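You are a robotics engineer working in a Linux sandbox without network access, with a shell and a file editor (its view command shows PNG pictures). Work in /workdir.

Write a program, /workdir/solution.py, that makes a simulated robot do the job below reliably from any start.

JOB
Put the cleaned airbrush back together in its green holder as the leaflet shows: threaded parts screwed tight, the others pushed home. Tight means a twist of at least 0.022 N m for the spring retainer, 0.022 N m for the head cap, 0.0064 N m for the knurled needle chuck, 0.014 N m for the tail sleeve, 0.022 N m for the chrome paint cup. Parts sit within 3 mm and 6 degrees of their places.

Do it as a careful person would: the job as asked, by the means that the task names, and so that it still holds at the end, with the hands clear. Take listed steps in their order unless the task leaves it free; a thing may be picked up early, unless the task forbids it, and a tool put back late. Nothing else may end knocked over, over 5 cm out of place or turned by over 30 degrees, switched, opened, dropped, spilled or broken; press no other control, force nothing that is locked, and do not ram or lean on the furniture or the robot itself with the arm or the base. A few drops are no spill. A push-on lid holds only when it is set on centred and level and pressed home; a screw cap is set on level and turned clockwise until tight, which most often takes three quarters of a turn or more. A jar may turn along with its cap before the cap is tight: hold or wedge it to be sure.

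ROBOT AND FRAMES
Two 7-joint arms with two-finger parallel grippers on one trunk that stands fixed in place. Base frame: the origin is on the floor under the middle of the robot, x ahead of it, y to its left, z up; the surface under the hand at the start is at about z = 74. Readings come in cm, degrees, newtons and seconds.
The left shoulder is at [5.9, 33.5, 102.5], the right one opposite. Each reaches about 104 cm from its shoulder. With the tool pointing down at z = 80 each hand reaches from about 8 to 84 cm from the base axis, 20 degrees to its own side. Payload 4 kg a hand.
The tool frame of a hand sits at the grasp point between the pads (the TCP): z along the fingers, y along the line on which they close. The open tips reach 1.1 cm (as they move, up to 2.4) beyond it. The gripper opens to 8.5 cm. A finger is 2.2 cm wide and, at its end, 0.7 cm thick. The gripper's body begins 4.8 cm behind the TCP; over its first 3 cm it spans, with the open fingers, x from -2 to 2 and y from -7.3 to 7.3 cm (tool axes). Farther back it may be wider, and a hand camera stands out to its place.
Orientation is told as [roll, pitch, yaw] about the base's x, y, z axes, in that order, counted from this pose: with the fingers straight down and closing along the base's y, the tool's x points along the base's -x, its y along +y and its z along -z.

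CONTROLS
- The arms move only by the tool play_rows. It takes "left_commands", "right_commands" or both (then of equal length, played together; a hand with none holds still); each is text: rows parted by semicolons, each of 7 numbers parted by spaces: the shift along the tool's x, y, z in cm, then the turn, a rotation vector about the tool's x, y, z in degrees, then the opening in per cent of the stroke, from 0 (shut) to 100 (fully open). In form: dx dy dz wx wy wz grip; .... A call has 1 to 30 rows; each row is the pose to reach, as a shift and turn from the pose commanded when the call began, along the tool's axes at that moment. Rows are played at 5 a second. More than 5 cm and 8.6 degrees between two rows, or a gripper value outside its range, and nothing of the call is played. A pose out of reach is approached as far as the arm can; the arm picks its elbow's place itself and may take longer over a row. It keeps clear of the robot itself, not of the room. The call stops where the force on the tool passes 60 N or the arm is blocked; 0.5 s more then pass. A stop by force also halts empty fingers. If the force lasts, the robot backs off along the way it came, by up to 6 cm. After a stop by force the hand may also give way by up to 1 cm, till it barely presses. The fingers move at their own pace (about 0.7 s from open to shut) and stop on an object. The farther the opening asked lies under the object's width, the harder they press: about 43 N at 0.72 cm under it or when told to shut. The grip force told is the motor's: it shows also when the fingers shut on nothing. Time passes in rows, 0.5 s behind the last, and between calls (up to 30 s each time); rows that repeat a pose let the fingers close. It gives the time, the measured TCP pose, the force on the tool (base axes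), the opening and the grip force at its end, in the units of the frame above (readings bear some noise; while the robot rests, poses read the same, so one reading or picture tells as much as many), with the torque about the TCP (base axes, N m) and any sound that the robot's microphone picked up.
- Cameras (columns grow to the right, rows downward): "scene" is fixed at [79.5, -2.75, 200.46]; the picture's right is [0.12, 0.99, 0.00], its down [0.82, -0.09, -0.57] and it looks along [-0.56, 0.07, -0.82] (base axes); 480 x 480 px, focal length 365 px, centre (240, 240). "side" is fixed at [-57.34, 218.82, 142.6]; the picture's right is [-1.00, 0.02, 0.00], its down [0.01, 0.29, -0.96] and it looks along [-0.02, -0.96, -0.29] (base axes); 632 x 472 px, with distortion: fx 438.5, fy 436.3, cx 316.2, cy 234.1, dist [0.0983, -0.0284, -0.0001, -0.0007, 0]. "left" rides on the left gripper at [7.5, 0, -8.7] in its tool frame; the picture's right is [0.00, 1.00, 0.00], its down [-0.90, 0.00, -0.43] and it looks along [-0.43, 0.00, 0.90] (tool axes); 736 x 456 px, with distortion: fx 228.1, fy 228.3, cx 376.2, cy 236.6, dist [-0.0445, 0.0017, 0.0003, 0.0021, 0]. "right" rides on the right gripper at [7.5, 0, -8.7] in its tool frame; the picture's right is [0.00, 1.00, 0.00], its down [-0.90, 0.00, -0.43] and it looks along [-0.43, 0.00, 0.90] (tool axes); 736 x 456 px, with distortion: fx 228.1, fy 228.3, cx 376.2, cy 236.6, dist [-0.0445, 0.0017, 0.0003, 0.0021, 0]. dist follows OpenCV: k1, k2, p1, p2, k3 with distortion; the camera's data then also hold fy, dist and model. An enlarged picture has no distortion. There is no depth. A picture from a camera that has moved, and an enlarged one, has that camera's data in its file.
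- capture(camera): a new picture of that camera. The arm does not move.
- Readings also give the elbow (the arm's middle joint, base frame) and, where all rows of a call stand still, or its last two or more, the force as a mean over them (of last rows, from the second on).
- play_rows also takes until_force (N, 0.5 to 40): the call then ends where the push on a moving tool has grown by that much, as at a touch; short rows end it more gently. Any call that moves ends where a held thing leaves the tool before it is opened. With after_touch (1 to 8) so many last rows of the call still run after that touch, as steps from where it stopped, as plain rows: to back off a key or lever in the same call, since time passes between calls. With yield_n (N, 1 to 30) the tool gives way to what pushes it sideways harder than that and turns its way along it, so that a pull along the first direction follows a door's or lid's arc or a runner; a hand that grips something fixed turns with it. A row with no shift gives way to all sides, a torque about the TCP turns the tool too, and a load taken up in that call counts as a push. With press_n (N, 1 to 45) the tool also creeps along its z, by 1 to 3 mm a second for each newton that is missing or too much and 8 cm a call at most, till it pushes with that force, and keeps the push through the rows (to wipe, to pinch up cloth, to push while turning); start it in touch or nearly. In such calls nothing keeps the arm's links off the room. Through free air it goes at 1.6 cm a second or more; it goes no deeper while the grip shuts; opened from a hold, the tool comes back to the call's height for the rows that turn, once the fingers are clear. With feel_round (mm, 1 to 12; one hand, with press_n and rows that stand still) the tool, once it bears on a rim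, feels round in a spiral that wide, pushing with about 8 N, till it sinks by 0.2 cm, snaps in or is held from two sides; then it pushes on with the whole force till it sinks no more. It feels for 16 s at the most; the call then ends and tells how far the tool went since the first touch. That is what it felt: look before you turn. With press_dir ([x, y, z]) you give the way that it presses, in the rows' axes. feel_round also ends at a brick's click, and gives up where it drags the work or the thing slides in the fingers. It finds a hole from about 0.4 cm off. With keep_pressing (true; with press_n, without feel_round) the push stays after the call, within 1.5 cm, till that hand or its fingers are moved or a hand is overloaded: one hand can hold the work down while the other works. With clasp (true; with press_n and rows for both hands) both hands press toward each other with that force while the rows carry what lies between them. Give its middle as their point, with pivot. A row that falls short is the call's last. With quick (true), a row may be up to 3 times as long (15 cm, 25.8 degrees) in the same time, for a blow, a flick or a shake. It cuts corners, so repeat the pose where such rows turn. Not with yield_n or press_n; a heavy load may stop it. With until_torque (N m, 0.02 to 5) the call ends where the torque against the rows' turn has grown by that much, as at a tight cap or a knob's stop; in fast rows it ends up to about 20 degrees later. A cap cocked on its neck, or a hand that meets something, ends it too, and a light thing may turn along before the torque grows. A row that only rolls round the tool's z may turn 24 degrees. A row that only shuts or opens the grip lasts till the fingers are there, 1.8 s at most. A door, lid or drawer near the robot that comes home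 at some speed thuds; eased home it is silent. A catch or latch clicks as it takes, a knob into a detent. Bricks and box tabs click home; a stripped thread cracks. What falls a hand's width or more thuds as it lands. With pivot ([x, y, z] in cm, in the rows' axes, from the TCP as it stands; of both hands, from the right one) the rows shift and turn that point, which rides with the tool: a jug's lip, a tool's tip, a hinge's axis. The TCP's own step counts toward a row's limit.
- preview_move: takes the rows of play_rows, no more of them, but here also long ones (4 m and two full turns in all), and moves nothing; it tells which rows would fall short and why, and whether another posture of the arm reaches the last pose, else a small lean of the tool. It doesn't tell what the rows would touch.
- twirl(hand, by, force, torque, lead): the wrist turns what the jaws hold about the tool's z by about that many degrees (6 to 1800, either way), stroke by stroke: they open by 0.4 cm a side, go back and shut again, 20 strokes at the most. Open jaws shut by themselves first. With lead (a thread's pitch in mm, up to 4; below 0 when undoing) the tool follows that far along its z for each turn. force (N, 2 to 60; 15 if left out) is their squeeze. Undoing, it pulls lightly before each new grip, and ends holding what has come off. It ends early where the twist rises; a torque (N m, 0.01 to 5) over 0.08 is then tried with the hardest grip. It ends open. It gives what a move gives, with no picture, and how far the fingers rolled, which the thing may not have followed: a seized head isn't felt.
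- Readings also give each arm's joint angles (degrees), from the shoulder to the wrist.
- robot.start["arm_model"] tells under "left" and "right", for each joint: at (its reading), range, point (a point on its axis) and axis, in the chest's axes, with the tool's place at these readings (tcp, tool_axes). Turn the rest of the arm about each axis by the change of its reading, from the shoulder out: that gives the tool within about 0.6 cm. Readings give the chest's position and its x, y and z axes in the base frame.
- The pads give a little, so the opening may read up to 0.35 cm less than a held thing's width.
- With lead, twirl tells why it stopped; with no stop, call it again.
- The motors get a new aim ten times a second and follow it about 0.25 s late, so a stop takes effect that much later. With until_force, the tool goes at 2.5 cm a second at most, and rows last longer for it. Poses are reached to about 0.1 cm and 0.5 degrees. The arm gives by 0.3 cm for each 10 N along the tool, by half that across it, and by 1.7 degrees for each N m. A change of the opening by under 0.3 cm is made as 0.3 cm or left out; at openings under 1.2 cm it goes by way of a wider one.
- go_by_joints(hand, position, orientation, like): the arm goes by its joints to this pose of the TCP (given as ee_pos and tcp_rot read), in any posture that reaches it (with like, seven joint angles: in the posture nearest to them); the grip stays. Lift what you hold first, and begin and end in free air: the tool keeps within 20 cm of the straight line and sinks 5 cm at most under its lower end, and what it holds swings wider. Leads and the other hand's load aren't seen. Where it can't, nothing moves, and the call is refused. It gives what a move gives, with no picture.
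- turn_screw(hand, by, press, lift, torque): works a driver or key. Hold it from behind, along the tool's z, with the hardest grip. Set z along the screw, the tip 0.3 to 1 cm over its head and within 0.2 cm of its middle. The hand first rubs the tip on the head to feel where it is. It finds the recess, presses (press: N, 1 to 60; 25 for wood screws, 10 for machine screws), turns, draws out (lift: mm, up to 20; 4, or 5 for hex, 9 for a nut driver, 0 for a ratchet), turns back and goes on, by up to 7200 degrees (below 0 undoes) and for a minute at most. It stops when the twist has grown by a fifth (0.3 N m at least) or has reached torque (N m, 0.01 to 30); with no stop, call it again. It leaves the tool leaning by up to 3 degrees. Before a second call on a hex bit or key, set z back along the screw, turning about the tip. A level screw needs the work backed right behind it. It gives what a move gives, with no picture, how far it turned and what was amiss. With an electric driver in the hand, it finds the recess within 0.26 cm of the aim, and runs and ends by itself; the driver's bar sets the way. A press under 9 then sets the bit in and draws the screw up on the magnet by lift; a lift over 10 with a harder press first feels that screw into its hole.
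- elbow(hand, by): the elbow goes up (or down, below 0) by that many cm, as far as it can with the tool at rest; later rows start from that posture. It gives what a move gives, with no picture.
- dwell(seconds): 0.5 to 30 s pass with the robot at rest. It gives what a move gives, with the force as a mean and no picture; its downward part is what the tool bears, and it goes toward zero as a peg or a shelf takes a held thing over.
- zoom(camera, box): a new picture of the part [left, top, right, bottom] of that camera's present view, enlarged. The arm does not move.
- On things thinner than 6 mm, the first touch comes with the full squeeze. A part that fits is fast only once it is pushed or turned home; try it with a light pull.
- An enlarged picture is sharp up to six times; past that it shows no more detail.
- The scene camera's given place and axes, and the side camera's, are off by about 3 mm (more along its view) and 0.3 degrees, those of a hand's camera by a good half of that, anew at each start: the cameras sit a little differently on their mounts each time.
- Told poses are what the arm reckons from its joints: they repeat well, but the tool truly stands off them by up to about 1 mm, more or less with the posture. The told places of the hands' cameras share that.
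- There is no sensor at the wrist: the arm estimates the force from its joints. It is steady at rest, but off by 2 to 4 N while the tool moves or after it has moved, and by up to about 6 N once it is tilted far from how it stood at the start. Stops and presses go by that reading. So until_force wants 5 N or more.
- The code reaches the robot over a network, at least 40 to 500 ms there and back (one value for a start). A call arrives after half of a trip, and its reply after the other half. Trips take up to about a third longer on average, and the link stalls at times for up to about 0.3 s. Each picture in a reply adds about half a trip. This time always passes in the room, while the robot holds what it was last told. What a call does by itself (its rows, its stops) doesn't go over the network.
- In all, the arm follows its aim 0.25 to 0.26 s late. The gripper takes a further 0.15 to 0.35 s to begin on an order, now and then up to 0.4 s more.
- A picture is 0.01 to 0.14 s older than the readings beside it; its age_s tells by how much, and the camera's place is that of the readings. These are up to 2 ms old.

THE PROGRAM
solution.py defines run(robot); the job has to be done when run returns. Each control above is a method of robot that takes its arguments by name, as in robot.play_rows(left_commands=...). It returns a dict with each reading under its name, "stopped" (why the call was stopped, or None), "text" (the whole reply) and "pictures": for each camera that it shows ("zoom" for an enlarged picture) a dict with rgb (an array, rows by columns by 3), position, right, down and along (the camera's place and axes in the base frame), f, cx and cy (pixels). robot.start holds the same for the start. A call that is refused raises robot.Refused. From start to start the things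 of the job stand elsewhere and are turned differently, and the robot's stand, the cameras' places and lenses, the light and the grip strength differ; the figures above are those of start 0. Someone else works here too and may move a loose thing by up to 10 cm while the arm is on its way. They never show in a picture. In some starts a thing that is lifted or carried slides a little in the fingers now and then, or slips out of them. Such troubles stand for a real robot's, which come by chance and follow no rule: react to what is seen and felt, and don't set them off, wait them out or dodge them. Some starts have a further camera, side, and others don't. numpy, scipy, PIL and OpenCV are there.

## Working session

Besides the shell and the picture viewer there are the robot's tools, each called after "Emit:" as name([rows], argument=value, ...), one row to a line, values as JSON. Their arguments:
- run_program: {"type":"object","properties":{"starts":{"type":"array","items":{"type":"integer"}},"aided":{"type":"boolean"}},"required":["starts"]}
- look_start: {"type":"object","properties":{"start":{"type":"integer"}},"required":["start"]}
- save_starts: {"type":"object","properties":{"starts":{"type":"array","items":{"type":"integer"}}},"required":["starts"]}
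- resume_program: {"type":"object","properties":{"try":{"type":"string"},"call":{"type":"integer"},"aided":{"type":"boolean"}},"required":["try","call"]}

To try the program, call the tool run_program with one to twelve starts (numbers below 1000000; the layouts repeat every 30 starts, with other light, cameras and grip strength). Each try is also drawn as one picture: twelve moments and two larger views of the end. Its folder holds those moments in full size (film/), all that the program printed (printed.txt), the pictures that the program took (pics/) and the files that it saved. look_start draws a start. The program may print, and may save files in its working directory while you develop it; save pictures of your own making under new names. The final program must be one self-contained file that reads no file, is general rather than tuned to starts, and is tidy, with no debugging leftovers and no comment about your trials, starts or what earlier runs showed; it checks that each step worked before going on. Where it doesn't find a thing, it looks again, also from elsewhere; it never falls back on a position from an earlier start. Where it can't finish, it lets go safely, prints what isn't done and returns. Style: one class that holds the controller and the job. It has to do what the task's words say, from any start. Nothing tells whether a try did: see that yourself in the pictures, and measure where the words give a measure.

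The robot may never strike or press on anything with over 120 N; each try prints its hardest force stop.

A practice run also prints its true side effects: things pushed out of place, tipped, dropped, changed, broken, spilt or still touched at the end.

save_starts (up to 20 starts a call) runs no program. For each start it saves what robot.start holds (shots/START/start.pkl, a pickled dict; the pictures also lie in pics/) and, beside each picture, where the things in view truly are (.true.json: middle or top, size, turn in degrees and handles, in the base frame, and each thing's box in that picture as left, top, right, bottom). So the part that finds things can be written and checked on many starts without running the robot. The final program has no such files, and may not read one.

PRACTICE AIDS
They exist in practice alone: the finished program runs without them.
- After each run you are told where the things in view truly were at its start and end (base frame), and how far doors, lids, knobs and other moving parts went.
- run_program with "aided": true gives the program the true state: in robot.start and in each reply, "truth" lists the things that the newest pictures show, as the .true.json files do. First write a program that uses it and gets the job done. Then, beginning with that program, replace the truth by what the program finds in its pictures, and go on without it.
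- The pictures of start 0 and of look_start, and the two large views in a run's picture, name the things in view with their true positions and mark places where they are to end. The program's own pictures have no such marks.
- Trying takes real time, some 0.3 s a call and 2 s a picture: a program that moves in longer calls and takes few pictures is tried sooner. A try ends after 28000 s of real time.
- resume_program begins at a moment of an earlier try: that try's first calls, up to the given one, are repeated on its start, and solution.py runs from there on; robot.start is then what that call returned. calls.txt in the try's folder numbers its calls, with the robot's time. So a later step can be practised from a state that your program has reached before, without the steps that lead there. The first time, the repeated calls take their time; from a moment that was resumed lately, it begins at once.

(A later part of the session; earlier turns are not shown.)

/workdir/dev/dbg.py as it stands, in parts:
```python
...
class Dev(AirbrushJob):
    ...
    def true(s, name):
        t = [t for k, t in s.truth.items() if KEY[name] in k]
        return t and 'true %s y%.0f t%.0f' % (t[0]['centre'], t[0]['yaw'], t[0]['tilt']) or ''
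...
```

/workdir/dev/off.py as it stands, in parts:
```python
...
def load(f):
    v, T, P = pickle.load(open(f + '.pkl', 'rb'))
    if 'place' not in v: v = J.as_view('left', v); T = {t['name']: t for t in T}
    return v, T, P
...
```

```bash
cd /workdir; for s in 3 8 4 6 ; do echo "== $s"; awk '/fit_part nozzle/{f=1} f' runs/058_start$s/log.txt | grep -vE "fit[0-9]+ |== state|locate|-> \[|  sight|grasp|take|pick_up|squeeze" | cut -c1-210 | head -48; done
```

```text
== 3
#372 fit_part nozzle
          #395 -> l [36.27, 20.07, 79.33] F [ 1.  -1.2 -1.6] w 0.72 46 [-0.1, 0.1, 120.0] [ 61.  39.  54. 129. 126. -39. -88.]
  #398 steady_barrel right
      #417 -> r [30.33, 18.21, 84.07] F [ 0.3  0.5 -0.5] w 1.28 46 [-0.2, -0.1, -93.4] [  86.   51.   42.   78.  145.  -65. -133.]
  #417 line_up left nozzle
    #422 sight left nozzle
    #429 measure_held left
      #429 -> in hand [-0.01  0.02  2.88] [ 0.  0. -1.] [30.74 25.12 82.23] t89.9 h86.6 true [30.7, 25.1, 82.2] y177 t90
  #429 enter left nozzle
    #438 MOUTH by [-0.016, -0.003, -0.025] at [0.04, 1.18, 0.022]
    #462 STEER [0. 0.] False +5+3@107/0 -4+2@107/0 -3-3@94/-1 -0-3@84/-1 -1-3@85/-1 +2+8@85/-1 -1-4@83/-1 -1-3@84/-1 +1+6@74/-1 +0-3@76/-1 +0-3@76/-1 +1+6@74/-1 +4-3@74/-1 +3-3@74/-1 -3+6@72/-1 -4+6@70/-1 +4-8@
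    #471 MOUTH by [0.004, 0.012, 0.022] at [-0.179, 1.086, -0.002]
    #495 STEER [0. 0.] False +1+1@99/-0 +1+1@99/0 +3-0@90/0 -7-4@77/0 +4-6@79/0 +6+6@78/1 -5+6@78/1 -5-5@77/1 +7-4@71/1 +6-5@72/1 +6-2@73/1 +6-1@73/1 +2-2@72/1 +2-2@72/1 +1-1@72/1 -0-3@72/2 -0-4@71/3 -1-1@71/3 
    #501 MOUTH by [0.01, -0.006, 0.03] at [-0.087, 1.057, -0.072]
    #525 STEER [-0.03 -0.  ] False -4+4@98/0 -2+6@85/0 -5-6@86/-1 -4-6@86/-1 -3+3@89/-1 -2+3@79/-0 -2+3@79/-0 -2-5@77/-0 -2+4@78/-0 -2+4@78/-0 -1-6@79/-0 -1-6@79/-0 -9+3@76/-0 -0+4@71/-0 -3+4@71/-1 -2+2@70/-0 -
    #534 MOUTH by [0.014, -0.012, 0.012] at [-0.008, 1.176, 0.006]
#550 SystemError('time is up')
== 8
#370 fit_part nozzle
      #372 >> right hand out of reach, approached as far as the arm can: row 1
          #393 -> l [36.27, 10.11, 79.29] F [ 1.6 -1.8  0.8] w 0.72 36 [0.0, 0.1, 14.8] [ 67.  38.  42. 119. 138. -38. -10.]
  #396 steady_barrel right
      #410 -> r [30.2, 8.22, 84.19] F [ 1.9 -0.  -0.4] w 1.28 36 [0.0, 0.0, -93.3] [  85.   41.   41.   98.  148.  -54. -124.]
  #410 line_up left nozzle
    #414 sight left nozzle
    #421 measure_held left
      #421 -> in hand [0.03 0.04 2.85] [-0.05  0.   -1.  ] [30.54 15.27 82.34] t92.6 h87.7 true [30.6, 15.2, 82.3] y-3 t90
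  #421 enter left nozzle
    #425 MOUTH by [-0.042, -0.029, 0.015] at [0.041, 1.187, -0.032]
    #449 STEER [0. 0.] False -2-2@110/0 -5-1@100/0 +7+12@92/-1 -3-6@89/-0 +1+6@76/-0 -2-7@76/0 -1+5@77/0 +5-2@70/1 +3-1@70/0 +4-1@69/-0 -7-1@73/0 +3-0@71/0 +3-0@71/0 -9-1@71/0 -0+4@71/1 -0+4@71/1 +2-0@68/1 +3-0
    #457 MOUTH by [-0.012, 0.016, 0.006] at [-0.032, 1.086, 0.001]
    #470 STEER [0. 0.] True +0+0@99/0 -1+0@87/-1 +1+0@87/-1 +2+1@78/-1 +2+1@78/-1 +2-1@71/-1 +3-1@71/-1 +1-1@68/1 +1-1@69/1 +1+0@60/2 +1+0@61/2 +3-4@57/3 +2-3@55/3
  #470 push_home left nozzle 18
    #470 creep left nozzle -0.28 9
      #472 -> push 10.0 short 0.46 [30.55 14.97 82.24] dF [ 0.2 10.   1.9] w 0.72
    #473 creep left nozzle -0.33999999999999997 12
      #475 -> push 12.6 short 0.34 [30.54 14.75 82.25] dF [ 1.1 12.6  2.2] w 0.72
    #476 creep left nozzle -0.4 15
      #478 -> push 15.3 short 0.21 [30.56 14.55 82.22] dF [ 1.7 15.3  4.9] w 0.68
    #479 >> heard: snap
  #482 measure_short left nozzle
    #483 -> short 0.00 [30.49 12.6  82.08] t90.0 h86.7 true [30.5, 12.5, 82.1] y-3 t91 barrel [30.2   7.66 82.08] true [30.3, 8.0, 80.6] y-169 t90
== 4
#283 fit_part nozzle
          #305 -> l [36.25, 5.21, 79.27] F [0.  0.3 1.2] w 0.67 43 [0.0, 0.0, -0.1] [ 69.  40.  39. 113. 141. -40.  -5.]
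  #308 steady_barrel right
      #323 -> r [30.59, 3.09, 83.88] F [ 0.  -0.2  0.1] w 1.29 44 [0.0, 0.0, -94.1] [  81.   36.   38.  106.  151.  -48. -122.]
  #323 line_up left nozzle
    #327 sight left nozzle
    #334 measure_held left
      #334 -> in hand [ 0.05 -0.01  2.77] [ 0.  0. -1.] [31.17 10.15 82.05] t89.9 h86.1 true [31.2, 10.0, 82.0] y-4 t90
  #334 enter left nozzle
    #343 MOUTH by [-0.007, 0.022, -0.014] at [0.015, 1.097, 0.018]
    #364 STEER [0. 0.] False +1-0@100/-2 -4+2@90/-1 +9+3@88/-1 -3-8@81/0 -4-0@75/0 -5-0@75/1 -1-0@74/-0 +0-0@73/-0 +0-0@71/1 +1-3@67/2 +1-2@67/1 +1-2@67/1 +1-2@67/1 +1-2@67/1 +1-2@67/1 +1-2@67/1 -5-1@68/1 -1+0@
    #373 MOUTH by [-0.006, -0.008, 0.006] at [0.01, 1.043, 0.042]
    #397 STEER [0. 0.] False +2+2@91/2 -3+5@81/1 -1+5@81/1 -2-7@83/2 +5+2@84/0 +5+2@83/-0 -2-2@83/1 -2-2@83/1 -2-2@83/1 -2-2@83/1 -1+3@80/1 -2+2@80/1 -2+2@80/1 +7+2@78/2 +3-3@76/1 +3-2@76/1 -9-2@76/1 -1-5@74/1 
    #406 MOUTH by [0.023, -0.004, -0.002] at [-0.021, 1.089, -0.036]
    #423 STEER [-0.03  0.  ] True -7+5@102/-0 +1-3@88/-1 +0-2@88/-1 -4+4@76/0 -5+4@76/0 -4-5@77/-0 -4+5@78/0 -4-7@78/0 -5-3@74/1 -3-1@75/-1 -4-1@74/1 -2-2@68/2 -3-2@67/2 -0-4@62/2 +1-4@59/4 -1-4@60/4 -1-2@54/6
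  #423 push_home left nozzle 9
    #423 creep left nozzle -0.28 9
      #426 -> push 10.4 short 0.49 [31.    9.75 82.08] dF [-0.6 10.4 -1.8] w 0.67
  #430 measure_short left nozzle
    #431 -> short 0.35 [30.88  7.84 82.11] t90.0 h85.9 true [30.9, 7.8, 82.0] y-4 t93 barrel [30.5   2.55 82.11] true [30.5, 3.0, 80.6] y-43 t90
  #431 grip_again left nozzle
      #439 -> l [31.1, 10.23, 82.09] F [-2.6 -0.8 -0.6] w 0.44 41 [-78.9, 89.9, 7.1] [-19.  79.  -3. 125. 110. -78.  22.]
  #439 push_home left nozzle 24
    #439 creep left nozzle -0.28 9
      #442 -> push 9.5 short 0.28 [31.06 10.07 82.08] dF [-0.3  9.6  2.7] w 0.44
    #443 creep left nozzle -0.33999999999999997 12
      #445 -> push 13.4 short 0.23 [31.07  9.98 82.05] dF [-0.7 13.4  1.9] w 0.44
    #446 >> heard: snap
  #449 measure_short left nozzle
    #450 -> short 0.08 [30.87  7.55 82.09] t90.0 h85.9 true [30.9, 7.5, 82.1] y-5 t92 barrel [30.51  2.53 82.09] true [30.5, 2.9, 80.6] y-36 t90
== 6
#179 fit_part nozzle
          #197 -> l [43.68, 17.08, 79.34] F [-1.1 -0.6  1.4] w 0.73 38 [0.0, 0.2, -14.8] [ 56.  44.  51. 114. 132. -46.  38.]
  #200 steady_barrel right
      #214 -> r [37.98, 14.85, 83.74] F [ 1.2 -0.5  2.3] w 1.27 38 [-0.1, 0.1, -93.3] [  77.   52.   40.   76.  146.  -65. -126.]
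  #214 line_up left nozzle
    #219 sight left nozzle
    #226 measure_held left
      #226 -> in hand [-0.13 -0.02  2.89] [ 0.  0. -1.] [38.38 21.87 81.83] t90.0 h86.7 true [38.4, 21.9, 81.8] y-3 t90
  #226 enter left nozzle
    #235 MOUTH by [-0.007, -0.035, -0.0] at [0.01, 1.196, 0.008]
    #259 STEER [0. 0.] False +1-1@110/0 +1-1@111/0 +2-1@100/0 -6+1@89/0 +2-1@82/-1 +2-1@82/-1 +4-1@82/-1 -7-2@80/1 +5+11@81/-1 -6-8@78/0 +7+5@72/-1 -4-6@68/-1 -4+4@72/-1 +5+3@69/1 +4-6@73/-0 -4+3@72/1 -4+3@71/1
    #268 MOUTH by [0.006, 0.001, 0.005] at [0.036, 1.066, 0.063]
    #282 STEER [0. 0.] True +3-7@96/-2 +0+0@92/-1 -2+0@80/-1 -1+1@81/-2 +1-1@70/-2 -1-4@67/-0 +0-1@65/1 +0-1@65/1 -1-3@63/2 -1-2@60/3 -1-1@60/3 -1-1@58/4 -0+0@57/4 +0+2@51/6
  #282 push_home left nozzle 18
    #282 creep left nozzle -0.28 9
      #284 -> push 10.3 short 0.42 [38.42 21.66 82.23] dF [ 0.7 10.2 -1.4] w 0.68
    #285 creep left nozzle -0.33999999999999997 12
      #287 -> push 13.3 short 0.38 [38.44 21.56 82.25] dF [-0.3 13.3 -0.4] w 0.68
    #288 creep left nozzle -0.4 15
      #290 -> push 15.2 short 0.20 [38.43 21.31 82.27] dF [-0.1 15.2 -0.5] w 0.68
    #291 creep left nozzle -0.45999999999999996 18
      #293 -> push 19.1 short 0.12 [38.46 21.1  82.24] dF [-1.2 19.2  1.6] w 0.68
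    #294 >> heard: snap
  #297 measure_short left nozzle
    #298 -> short 0.09 [38.38 19.24 82.06] t90.0 h86.7 true [38.4, 19.2, 82.0] y-4 t91 barrel [38.09 14.21 82.06] true [38.1, 14.6, 80.6] y166 t90
#299 set_up
  #299 move_holder
#299 fit_part cap
          #326 -> l [51.78, 17.14, 79.21] F [-3.  -1.6 -0. ] w 1.27 39 [-0.2, -0.1, -119.7] [ 46.  48.  44.  98. 138. -52. 136.]
  #329 steady_barrel right
      #348 -> r [38.05, 14.63, 83.82] F [-0.9 -1.3  1.6] w 1.27 39 [0.0, 0.0, -93.1] [  76.   51.   40.   76.  146.  -65. -126.]
  #348 line_up left cap
    #353 sight left cap
    #360 measure_held left
      #360 -> in hand [-0.13 -0.04  3.11] [ 0.  0. -1.] [38.39 22.95 81.9 ] t89.7 h86.9 true [38.4, 23.0, 81.9] y177 t90
  #360 enter left cap
    #362 slide_in left cap 0.3
      #362 creep left cap 0.3 5
        #367 -> push -0.9 short 0.20 [38.44 21.48 82.16] dF [ 0.2 -0.9 -0.8] w 1.25
  #367 screw_tight left cap
    #367 creep left cap 0.0 4
      #369 -> push 4.5 short 0.20 [38.46 21.37 82.15] dF [2.1 4.4 1.3] w 1.25
    #372 >> strokes: 2
    #373 >> left hand out of reach, approached as far as the arm can: row 1
    #375 >> strokes: 2
    #377 >> strokes: 2
    #379 >> strokes: 2
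    #381 >> strokes: 2
```

```bash
cd /workdir; for r in 055 056 057 058; do for d in runs/${r}_start*; do f=$d/log.txt; [ -f $f ] || continue; echo "$d: $(awk '/fit_part nozzle/{f=1} /fit_part cap/{f=0} f' $f | grep -E -- '-> l \[' | grep -E 'w 0\.(6|7)' | grep -oE 'w 0\.[0-9]+ [0-9]+ \[[^]]*\]' | tr '\n' ';') snaps $(awk '/fit_part nozzle/{f=1} /fit_part cap/{f=0} f' $f | grep -c 'heard: snap') T $(grep -c 'STEER.*True' $f) F $(grep -c 'STEER.*False' $f)"; done; done; python3 - <<'E'
import json,glob
for s in (0,2,3,4,8,17):
    for f in glob.glob(f'shots/{s}/pics/*scene*.true.json'):
        for t in json.load(open(f)) if isinstance(json.load(open(f)),list) else json.load(open(f)).get('things',[]):
            if 'nozzle' in t['name'] or 'barrel' in t['name']: print(s,t)
E
```

```text
runs/055_start0: w 0.71 43 [0.1, -0.1, -60.0]; snaps 0 T 0 F 0
runs/055_start1: w 0.72 49 [0.1, -0.1, -15.2]; snaps 0 T 0 F 0
runs/055_start10: w 0.7 48 [-0.1, 0.1, -60.2];w 0.67 48 [168.3, 89.5, -104.0]; snaps 0 T 0 F 0
runs/055_start12:  snaps 0 T 0 F 0
runs/055_start13: w 0.71 48 [0.1, 0.0, -15.0]; snaps 2 T 0 F 0
runs/055_start16:  snaps 0 T 0 F 0
runs/055_start18: w 0.72 39 [0.0, 0.0, -59.7]; snaps 0 T 0 F 0
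runs/055_start2:  snaps 0 T 0 F 0
runs/055_start3: w 0.72 46 [-0.1, 0.0, -15.0]; snaps 0 T 0 F 0
runs/055_start4: w 0.7 44 [0.0, -0.3, -60.0]; snaps 0 T 0 F 0
runs/055_start5:  snaps 0 T 0 F 0
runs/055_start7: w 0.71 44 [-0.1, -0.1, -60.1]; snaps 0 T 0 F 0
runs/056_start0: w 0.71 43 [0.0, -0.1, -60.2]; snaps 1 T 0 F 0
runs/056_start1: w 0.72 48 [-0.1, -0.1, -15.1]; snaps 1 T 0 F 0
runs/056_start10: w 0.7 47 [0.0, -0.1, -59.9]; snaps 1 T 0 F 0
runs/056_start12:  snaps 0 T 0 F 0
runs/056_start13: w 0.71 48 [-0.1, 0.0, -15.0]; snaps 0 T 0 F 0
runs/056_start16:  snaps 0 T 0 F 0
runs/056_start18: w 0.72 38 [0.1, 0.1, -60.0]; snaps 1 T 0 F 0
runs/056_start2:  snaps 0 T 0 F 0
runs/056_start3: w 0.72 45 [-0.1, -0.2, -15.0]; snaps 2 T 0 F 0
runs/056_start4:  snaps 0 T 0 F 0
runs/056_start5:  snaps 0 T 0 F 0
runs/056_start7: w 0.71 44 [0.0, 0.0, -60.1]; snaps 0 T 0 F 0
runs/057_start0: w 0.71 43 [0.0, -0.2, -15.1]; snaps 1 T 0 F 0
runs/057_start11: w 0.67 40 [-0.2, -0.3, 0.4]; snaps 1 T 0 F 0
runs/057_start14: w 0.68 42 [-0.2, 0.0, 0.1]; snaps 0 T 0 F 0
runs/057_start15: w 0.7 46 [0.1, -0.1, 149.9];w 0.7 46 [0.2, 0.0, 0.2]; snaps 0 T 0 F 0
runs/057_start17: w 0.68 37 [0.0, 0.0, 45.0]; snaps 0 T 0 F 0
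runs/057_start19: w 0.68 50 [-0.1, 0.0, 0.0]; snaps 1 T 0 F 0
runs/057_start2: w 0.73 50 [-0.1, -0.1, 30.0]; snaps 0 T 0 F 0
runs/057_start3: w 0.72 46 [0.0, 0.1, 150.0];w 0.72 46 [177.0, 88.4, -96.7]; snaps 0 T 0 F 0
runs/057_start4: w 0.67 44 [0.0, 0.0, -0.1]; snaps 0 T 0 F 0
runs/057_start6: w 0.68 39 [-0.1, -0.1, 0.0]; snaps 0 T 0 F 0
runs/057_start8: w 0.68 36 [-0.1, 0.0, 0.0]; snaps 1 T 0 F 0
runs/057_start9: w 0.69 39 [-0.1, 0.0, 45.0]; snaps 0 T 0 F 0
runs/058_start0: w 0.71 43 [0.1, 0.1, 120.0]; snaps 0 T 0 F 16
runs/058_start10: w 0.7 48 [0.0, -0.2, -60.1]; snaps 0 T 1 F 8
runs/058_start14: w 0.72 41 [0.0, 0.0, -60.0]; snaps 0 T 0 F 19
runs/058_start15: w 0.7 46 [0.0, 0.0, 120.0]; snaps 0 T 0 F 4
runs/058_start17: w 0.73 37 [-0.1, 0.0, -15.1]; snaps 1 T 7 F 3
runs/058_start2: w 0.73 50 [0.1, 0.1, -60.0]; snaps 0 T 0 F 15
runs/058_start3: w 0.72 46 [-0.1, 0.1, 120.0]; snaps 0 T 0 F 3
runs/058_start4: w 0.67 43 [0.0, 0.0, -0.1]; snaps 1 T 1 F 2
runs/058_start6: w 0.73 38 [0.0, 0.2, -14.8]; snaps 1 T 1 F 1
runs/058_start7: w 0.71 44 [0.0, -0.1, -60.2]; snaps 0 T 0 F 19
runs/058_start8: w 0.72 36 [0.0, 0.1, 14.8]; snaps 1 T 1 F 1
runs/058_start9: w 0.71 39 [0.1, 0.1, -59.9]; snaps 1 T 1 F 13
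0 {'name': 'bare airbrush barrel', 'centre': [32.7, -6.8, 75.5], 'size': [4.1, 1.3, 7.0], 'yaw': 0.0, 'tilt': 89, 'foot_top_z': [74.7, 76.3], 'box': [203, 327, 224, 340]}
0 {'name': 'brass nozzle', 'centre': [36.0, 5.0, 77.3], 'size': [0.7, 0.7, 1.8], 'yaw': -90.0, 'tilt': 0, 'foot_top_z': [76.3, 78.2]}
2 {'name': 'bare airbrush barrel', 'centre': [37.3, -4.0, 75.5], 'size': [4.1, 1.3, 7.0], 'yaw': 0.0, 'tilt': 89, 'foot_top_z': [74.7, 76.3]}
2 {'name': 'brass nozzle', 'centre': [40.5, 7.8, 77.3], 'size': [0.7, 0.7, 1.8], 'yaw': -90.0, 'tilt': 0, 'foot_top_z': [76.3, 78.2]}
3 {'name': 'bare airbrush barrel', 'centre': [32.7, 8.2, 75.5], 'size': [4.1, 1.3, 7.0], 'yaw': 0.0, 'tilt': 89, 'foot_top_z': [74.7, 76.3]}
4 {'name': 'bare airbrush barrel', 'centre': [32.7, -6.8, 75.5], 'size': [4.1, 1.3, 7.0], 'yaw': 0.0, 'tilt': 89, 'foot_top_z': [74.7, 76.3], 'box': [220, 243, 237, 255]}
4 {'name': 'brass nozzle', 'centre': [36.0, 5.0, 77.3], 'size': [0.7, 0.7, 1.8], 'yaw': -90.0, 'tilt': 0, 'foot_top_z': [76.3, 78.2]}
8 {'name': 'bare airbrush barrel', 'centre': [32.7, -1.8, 75.5], 'size': [4.1, 1.3, 7.0], 'yaw': 0.0, 'tilt': 89, 'foot_top_z': [74.7, 76.3], 'box': [186, 338, 208, 351]}
8 {'name': 'brass nozzle', 'centre': [36.0, 10.0, 77.3], 'size': [0.7, 0.7, 1.8], 'yaw': -90.0, 'tilt': 0, 'foot_top_z': [76.3, 78.2]}
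17 {'name': 'bare airbrush barrel', 'centre': [42.7, 3.2, 75.5], 'size': [4.1, 1.3, 7.0], 'yaw': 0.0, 'tilt': 89, 'foot_top_z': [74.7, 76.3]}
17 {'name': 'brass nozzle', 'centre': [46.0, 15.0, 77.3], 'size': [0.7, 0.7, 1.8], 'yaw': -90.0, 'tilt': 0, 'foot_top_z': [76.3, 78.2]}
```

```bash
cd /workdir; ls dev/; grep -n "spin" dev/e*.py | cut -c1-260; for s in 0 7 10 18; do echo "== 056 $s"; grep -vE "fit[0-9]+ |== state" runs/056_start$s/log.txt | cut -c1-200 | head -34; done
```

```text
cal.py
consts.py
dbg.py
e1.py
e2.py
e3.py
e4.py
e5.py
ed.py
full.py
k1.py
k2.py
kin.py
lg.sh
lib.py
mk.sh
mont.py
off.py
sf.py
sm.py
srch.py
t.py
t_feas.py
t_feas2.py
t_front.py
t_ho.py
t_map.py
t_mv.py
t_search.py
t_sect.py
t_smoke.py
truth.py
tune.py
x.py
dev/e3.py:3:PLANS = {43.33: (['nozzle', 'cup', 'lid'], 'step'), 46.8: (['nozzle', 'cup', 'lid'], 'feel'), 45.37: (['nozzle', 'cup', 'lid'], 'spin'), 52.03: (['nozzle', 'cup', 'lid'], 'yield'),
dev/e3.py:4: 45.32: (['nozzle', 'cap'], 'step'), 37.63: (['nozzle', 'cap'], 'feel'), 52.21: (NEEDLE, 'spin'),
dev/e3.py:16:    elif MODE == 'spin':
== 056 0
#0 get_ready
#18 set_up
  #18 find cup lid barrel holder
    #22 recognise left
      #24 -> holder s0.70 [44.63 -6.06 78.54] t0.0 h8.4 true [44.7, -6.0, 78.5] y-172 t0
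    #24 recognise left
      #26 -> barrel s0.57 [33.14 -6.42 75.55] t90.0 h89.8 true [32.7, -6.8, 75.5] y0 t89
    #26 recognise right
      #28 -> lid s0.40 [26.22 -9.24 75.04] t132.4 h273.8 true [30.4, 20.1, 75.8] y-154 t0
    #28 recognise left
      #30 -> cup s0.52 [26.91 -8.46 75.42] t93.9 h187.1 true [27.1, -8.5, 75.4] y-174 t94
    #30 recognise left
      #32 -> lid s0.79 [30.34 20.11 75.8 ] t0.9 h145.0 true [30.4, 20.1, 75.8] y-154 t0
    #32 recognise right
      #34 -> cup s0.31 [32.18 -8.46 76.32] t96.2 h2.0 true [27.1, -8.5, 75.4] y-174 t94
    #34 recognise right
      #36 -> cup s0.18 [47.34 -8.64 76.6 ] t7.2 h200.5 true [27.1, -8.5, 75.4] y-174 t94
    #36 recognise right
      #38 -> cup s0.30 [ 32.25 -17.91  76.6 ] t170.1 h164.9 true [27.1, -8.5, 75.4] y-174 t94
    #38 recognise right
      #40 -> cup s0.33 [43.74 -7.   78.06] t1.3 h261.0 true [27.1, -8.5, 75.4] y-174 t94
    #40 recognise right
      #42 -> cup s0.24 [40.33 -9.85 76.6 ] t11.4 h30.1 true [27.1, -8.5, 75.4] y-174 t94
  #42 put_elsewhere cup
    #43 grasp left cup
      #51 locate cup
        #51 -> [26.96 -8.49 75.24] t95.2 h186.0 true [27.1, -8.5, 75.4] y-174 t94
      #55 locate cup
        #55 -> [27.12 -8.51 75.2 ] t95.2 h186.0 true [27.1, -8.5, 75.4] y-174 t94
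      #56 squeeze left cup 2.62
        #57 -> l [26.81, -8.53, 76.62] F [-0.1  0.  -0.5] w 2.6 43 [-0.2, 15.1, 6.1] [ 71.  49.  26.  96. 140. -54. -29.]
    #57 put_down left 0.0
  #66 put_elsewhere lid
    #66 grasp left lid
== 056 7
#0 get_ready
#18 set_up
  #18 find cup lid barrel holder
    #22 recognise left
      #24 -> holder s0.69 [ 43.04 -11.54  78.54] t0.0 h90.2 true [43.0, -11.5, 78.5] y-90 t0
    #24 recognise left
      #26 -> barrel s0.23 [ 55.98 -17.11  75.55] t90.0 h82.3 true [32.7, -11.8, 75.5] y0 t89
    #26 recognise left
      #28 -> barrel s0.55 [ 33.24 -11.43  75.55] t90.0 h89.9 true [32.7, -11.8, 75.5] y0 t89
    #28 recognise left
      #30 -> lid s0.85 [ 53.51 -14.45  75.8 ] t0.1 h113.5 true [53.5, -14.4, 75.8] y-143 t0
    #30 recognise left
      #32 -> cup s0.78 [41.27  6.89 76.02] t70.2 h255.8 true [41.3, 6.8, 76.0] y75 t69
  #32 put_elsewhere lid
    #33 grasp right lid
      #41 locate lid
        #41 -> [ 53.73 -14.5   75.86] t0.0 h0.0 true [53.5, -14.4, 75.8] y-143 t0
      #45 locate lid
        #45 -> [ 53.74 -14.5   75.86] t0.0 h0.0 true [53.5, -14.4, 75.8] y-143 t0
      #51 squeeze right lid 1.2
        #52 -> r [53.68, -14.52, 78.37] F [-2.   1.3 -0.6] w 1.21 44 [-0.3, -0.2, 0.0] [ 47.  52.  45.  93. 137. -53.  13.]
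    #52 put_down right 0.0
  #60 seat_barrel
    #60 move_holder
      #60 grasp right holder
        #69 locate holder
          #69 -> [ 43.31 -11.46  78.58] t0.0 h90.0 true [43.0, -11.5, 78.5] y-90 t0
        #73 locate holder
          #73 -> [ 43.27 -11.51  78.58] t0.0 h90.0 true [43.0, -11.5, 78.5] y-90 t0
        #74 squeeze right holder 2.0
          #75 -> r [43.26, -11.2, 81.17] F [-0.7  1.6 -0.4] w 1.83 44 [-0.1, -0.1, -89.8] [ 65.  44.  53. 109. 134. -51. -78.]
      #75 put_down right 89.98033210974171
    #84 grasp right barrel
      #93 locate barrel
== 056 10
#0 get_ready
#18 set_up
  #18 find cup lid barrel holder
    #22 recognise left
      #24 -> holder s0.70 [45.75 -3.21 78.54] t0.0 h272.5 true [45.8, -3.1, 78.5] y93 t0
    #24 recognise left
      #26 -> barrel s0.27 [39.37 25.15 75.55] t90.0 h86.9 true [32.7, -1.8, 75.5] y0 t89
    #26 recognise left
      #28 -> barrel s0.19 [25.22  9.92 74.65] t90.0 h268.2 true [32.7, -1.8, 75.5] y0 t89
    #28 recognise left
      #30 -> barrel s0.56 [33.15 -1.44 75.55] t90.0 h89.9 true [32.7, -1.8, 75.5] y0 t89
    #30 recognise left
      #32 -> cup s0.73 [37.62 23.93 76.03] t70.4 h306.4 true [37.7, 23.9, 76.0] y126 t69
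    #32 recognise left
      #34 -> lid s0.78 [23.98 12.63 74.9 ] t172.9 h247.8 true [24.1, 12.6, 74.9] y173 t180
  #34 put_elsewhere cup
    #35 grasp right cup
      #43 locate cup
        #43 -> [37.75 23.97 75.89] t66.4 h308.3 true [37.7, 23.9, 76.0] y126 t69
      #47 locate cup
        #47 -> [37.69 23.98 75.9 ] t66.4 h308.3 true [37.7, 23.9, 76.0] y126 t69
      #53 squeeze right cup 2.62
        #54 -> r [38.32, 23.12, 78.3] F [ 0.1 -0.4  0.3] w 2.59 48 [0.1, -14.9, 128.2] [ 63.  59.  21.  65. 142. -61.  96.]
    #54 put_down right 0.0
  #62 put_elsewhere lid
    #65 grasp left lid
      #73 locate lid
        #73 -> [24.01 12.73 74.96] t175.2 h148.5 true [24.1, 12.6, 74.9] y173 t180
      #77 locate lid
        #77 -> [24.02 12.7  74.95] t175.2 h148.5 true [24.1, 12.6, 74.9] y173 t180
      #78 squeeze left lid 2.8
        #79 -> l [24.16, 12.59, 77.3] F [-0.9 -1.4  0.6] w 2.77 48 [1.4, 4.8, -14.9] [ 87.  43.  58. 135. 120. -42.  33.]
    #79 put_down left 0.0
  #87 seat_barrel
== 056 18
#0 get_ready
#18 set_up
  #18 find cup lid barrel holder
    #22 recognise left
      #24 -> holder s0.71 [59.4   0.93 78.54] t0.0 h103.2 true [59.4, 1.1, 78.5] y-77 t0
    #24 recognise left
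      #26 -> barrel s0.17 [56.77 19.91 75.55] t90.0 h147.9 true [47.6, 0.3, 75.5] y0 t89
    #26 recognise left
      #28 -> barrel s0.24 [66.27 22.42 75.55] t90.0 h275.2 true [47.6, 0.3, 75.5] y0 t89
    #28 recognise left
      #30 -> barrel s0.58 [48.14  0.47 75.55] t90.0 h89.7 true [47.6, 0.3, 75.5] y0 t89
    #30 recognise left
      #32 -> lid s0.88 [53.6  18.21 75.8 ] t1.4 h337.2 true [53.6, 18.4, 75.8] y-17 t0
    #32 recognise left
      #34 -> cup s0.50 [64.33 20.71 76.03] t79.1 h3.2 true [64.4, 21.3, 76.0] y-170 t69
    #34 recognise right
      #36 -> cup s0.29 [47.12 -1.14 76.32] t102.5 h348.4 true [64.4, 21.3, 76.0] y-170 t69
    #36 recognise right
      #38 -> cup s0.33 [ 47.18 -10.83  76.6 ] t175.5 h131.2 true [64.4, 21.3, 76.0] y-170 t69
    #38 recognise left
      #40 -> cup s0.32 [47.33 -0.33 76.03] t73.2 h351.1 true [64.4, 21.3, 76.0] y-170 t69
    #40 recognise right
      #42 -> cup s0.37 [ 47.36 -18.02  76.6 ] t177.0 h8.5 true [64.4, 21.3, 76.0] y-170 t69
    #42 recognise right
      #44 -> cup s0.25 [ 73.3  -10.13  75.13] t81.3 h268.5 true [64.4, 21.3, 76.0] y-170 t69
    #44 recognise right
      #46 -> cup s0.28 [ 73.43 -22.58  75.12] t81.9 h92.3 true [64.4, 21.3, 76.0] y-170 t69
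  #46 put_elsewhere lid
    #47 grasp left lid
      #55 locate lid
        #55 TROUBLE the lid is not where it was ['locate', 'give_up_place']
        #55  l [53.72, 18.17, 81.05] F [-1.8 -0.5  0.2] w 2.16 0 [-0.3, 1.3, -29.9] [ 44.  48.  45.  93. 141. -57.  45.]
        #55  r [56.76, -39.51, 105.92] F [0.1 1.7 1.2] w 2.2 0 [0.0, -0.1, 0.0] [ 20.  34.  53.  68. 154. -90.  28.]
#55 recover
```

```bash
cd /workdir; for s in 9 10; do echo "== 058 $s"; awk '/fit_part nozzle/{f=1} f' runs/058_start$s/log.txt | grep -vE "fit[0-9]+ |== state|locate|-> \[|  sight|grasp|take|pick_up|squeeze|MOUTH" | sed -E 's/(STEER \[[^]]*\] (True|False)).*((\s\S+){5})$/\1 ...\3/' | cut -c1-200 | head -40; done
```

```text
== 058 9
#139 fit_part nozzle
          #159 -> l [46.04, 10.02, 79.28] F [2.3 1.7 1.5] w 0.71 39 [0.1, 0.1, -59.9] [ 59.  47.  47. 104. 136. -50.  69.]
  #162 steady_barrel right
      #181 -> r [40.08, 7.8, 83.76] F [1.4 0.5 0.1] w 1.29 39 [-0.1, 0.0, -94.0] [  71.   46.   37.   86.  150.  -58. -120.]
  #181 line_up left nozzle
    #185 sight left nozzle
    #192 measure_held left
      #192 -> in hand [-0.01 -0.05  2.93] [ 0.  0. -1.] [40.63 14.64 81.85] t90.1 h85.7 true [40.6, 14.7, 81.9] y-5 t90
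  #192 enter left nozzle
    #221 STEER [0. 0.] False ... -1+1@70/1 -1+1@69/1 -1+0@70/2 -1+0@70/3 -0-3@64/4
    #254 STEER [0. 0.] False ... +3-5@69/2 +1-4@69/2 +0-3@70/2 +1-1@70/2 -3-3@74/3
    #287 STEER [-0.03  0.  ] False ... -3+3@70/2 -5+2@70/2 -4+1@70/3 -3+1@70/3 -5+1@72/5
    #306 STEER [0.02 0.02] False ... -1+3@65/0 +0+3@66/2 -2+2@62/4 -3+3@62/4 +2+2@64/6
    #336 STEER [-0.   -0.03] False ... -1-3@67/1 -1-3@66/3 -1-4@66/6 -2-4@67/5 +1-4@66/8
    #369 STEER [-0.02  0.02] False ... -2+3@70/2 +0+2@70/4 +0+2@70/4 -2+2@69/4 -1+4@67/5
    #402 STEER [ 0.03 -0.  ] False ... +11+1@71/1 +9-0@72/1 +6-1@74/1 +5-1@74/1 +5-1@74/1
    #435 STEER [-0.02 -0.02] False ... -9-12@66/0 -8-17@66/2 -6-17@66/5 -7-18@66/4 -6-17@66/6
    #444 TROUBLE the nozzle doesn't show before its seat ['enter', 'mouth', 'sight_mouth']
    #444  l [40.63, 15.44, 82.09] F [ 4.2  0.3 -1.4] w 0.69 39 [107.9, 90.0, -166.0] [-27.  76.  -9. 108. 118. -81.  -2.]
    #444  r [40.16, 7.78, 83.72] F [ 2.5 -0.4  0.9] w 1.29 39 [-0.1, 0.0, -94.0] [  71.   46.   37.   86.  150.  -58. -120.]
#444 recover
#450 set_up
  #450 move_holder
#450 fit_part nozzle
  #453 steady_barrel right
      #468 -> r [40.03, 7.72, 83.86] F [ 1.6 -0.8  0.4] w 1.29 39 [-0.1, -0.1, -93.7] [  71.   46.   37.   86.  150.  -58. -120.]
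  #468 line_up left nozzle
    #472 sight left nozzle
    #479 measure_held left
      #479 -> in hand [ 0.1  -0.05  2.88] [-0.17  0.   -0.99] [40.51 14.79 82.02] t98.9 h90.3 true [40.5, 14.8, 82.1] y-17 t96
  #479 enter left nozzle
    #509 STEER [0. 0.] False ... -4+9@69/3 -2+6@68/4 -2+5@68/5 +2+4@67/5 +5-2@67/4
    #530 STEER [0. 0.] False ... -0+2@72/2 -0+1@72/2 +1-0@71/6 +1-0@71/6 +0-3@71/7
    #546 STEER [-0.03  0.  ] False ... -5+1@69/2 -5+1@67/3 -4-1@66/4 -4-1@66/4 -3-1@66/6
    #577 STEER [0.02 0.02] False ... +3-2@69/1 +3-1@69/1 +4-0@69/2 +4-0@69/2 +4-0@69/2
    #606 STEER [-0.   -0.03] False ... +1-1@73/5 +0-2@72/5 -5-14@64/5 -5-14@64/5 -4-14@64/7
    #621 STEER [-0.02  0.02] True ... -5+3@70/0 +4+4@70/0 -7+2@62/-0 -7+2@62/-0 -3+5@50/1
  #621 push_home left nozzle 18
    #621 creep left nozzle -0.28 9
      #625 -> push 10.6 short 0.51 [40.52 14.65 82.56] dF [-1.  10.7  2.3] w 0.69
== 058 10
#182 fit_part nozzle
          #197 -> l [35.97, 10.03, 79.29] F [-0.1 -1.2  1.1] w 0.7 48 [0.0, -0.2, -60.1] [ 66.  38.  41. 120. 138. -37.  64.]
  #200 steady_barrel right
      #215 -> r [30.23, 7.87, 83.92] F [-0.2 -0.4  1.1] w 1.29 48 [0.0, 0.0, -93.6] [  84.   40.   40.   98.  148.  -53. -125.]
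  #215 line_up left nozzle
    #219 sight left nozzle
    #226 measure_held left
      #226 -> in hand [-0.02  0.02  2.78] [ 0.  0. -1.] [30.61 14.97 82.13] t89.8 h86.1 true [30.7, 14.9, 82.1] y-5 t90
  #259 STEER [0. 0.] False ... -0-2@72/3 +2-1@70/4 +2-2@71/6 +1-1@71/6 +2+0@70/8
  #289 STEER [0.03 0.  ] False ... +5+1@72/2 +4+1@72/2 +4+1@72/4 +4+1@71/4 +2+0@73/6
  #308 STEER [-0.03  0.  ] False ... -1-0@72/2 -2-0@72/2 -3-0@69/3 -3-0@68/4 -3+1@69/6
  #341 STEER [0.   0.03] False ... -2+4@71/4 -3+3@71/5 -3+3@72/5 -3+3@71/5 +1+3@70/6
  #374 STEER [ 0.   -0.03] False ... -1-1@67/4 -1-1@66/4 -1-9@65/4 -0-9@65/5 -1-10@63/7
  #407 STEER [0.05 0.  ] False ... +3+1@72/-1 +6+5@66/-0 +6+4@65/-0 +6-1@62/1 +7-2@63/1
  #440 STEER [-0.05  0.  ] False ... +4+3@73/1 -2+2@74/2 -2+2@74/2 -2+2@73/2 -4-1@74/2
  #470 STEER [0.   0.05] False ... +1+5@70/0 -1+5@69/2 -1+6@69/4 -0+6@69/4 +2+3@69/6
  #495 STEER [ 0.   -0.05] True ... -4-3@70/4 -1-32@65/2 +2-40@62/1 +1-40@61/2 -1-44@52/3
  #495 enter left nozzle
    #503 TROUBLE the nozzle doesn't show before its seat ['enter', 'mouth', 'sight_mouth']
    #503  l [30.54, 15.21, 82.12] F [-0.3 -3.8  1.7] w 0.67 48 [-126.8, 90.0, -40.5] [-28.  78.  -2. 124. 119. -77.  18.]
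    #503  r [30.23, 7.87, 83.89] F [-1.2 -1.1 -0.1] w 1.29 48 [0.0, 0.0, -93.6] [  84.   40.   40.   98.  148.  -53. -125.]
#503 recover
#509 set_up
  #509 move_holder
#509 fit_part nozzle
  #512 steady_barrel right
      #526 -> r [30.16, 7.86, 83.98] F [-0.8 -0.6  0.7] w 1.29 48 [-0.1, 0.0, -93.4] [  84.   40.   40.   98.  148.  -53. -125.]
  #526 line_up left nozzle
    #530 sight left nozzle
    #537 measure_held left
      #537 -> in hand [0.25 0.05 2.65] [ 0.29  0.   -0.96] [30.8  14.92 82.62] t75.0 h79.5 true [30.6, 14.8, 82.1] y-46 t118
    #548 put_down left
    #556 TROUBLE the nozzle hung askew in the fingers ['line_up']
    #556  l [44.33, -1.64, 81.66] F [ 0.  -0.7 -0.8] w 1.81 0 [-0.1, 0.1, -0.1] [ 68.  49.  46.  91. 140. -58. -10.]
    #556  r [42.1, -41.63, 105.91] F [-0.6  0.  -0.4] w 2.37 0 [-0.2, 0.0, -0.2] [ 48.  25.  89.  96. 155. -84.  44.]
#556 recover
#558 GAVE UP nozzle
```

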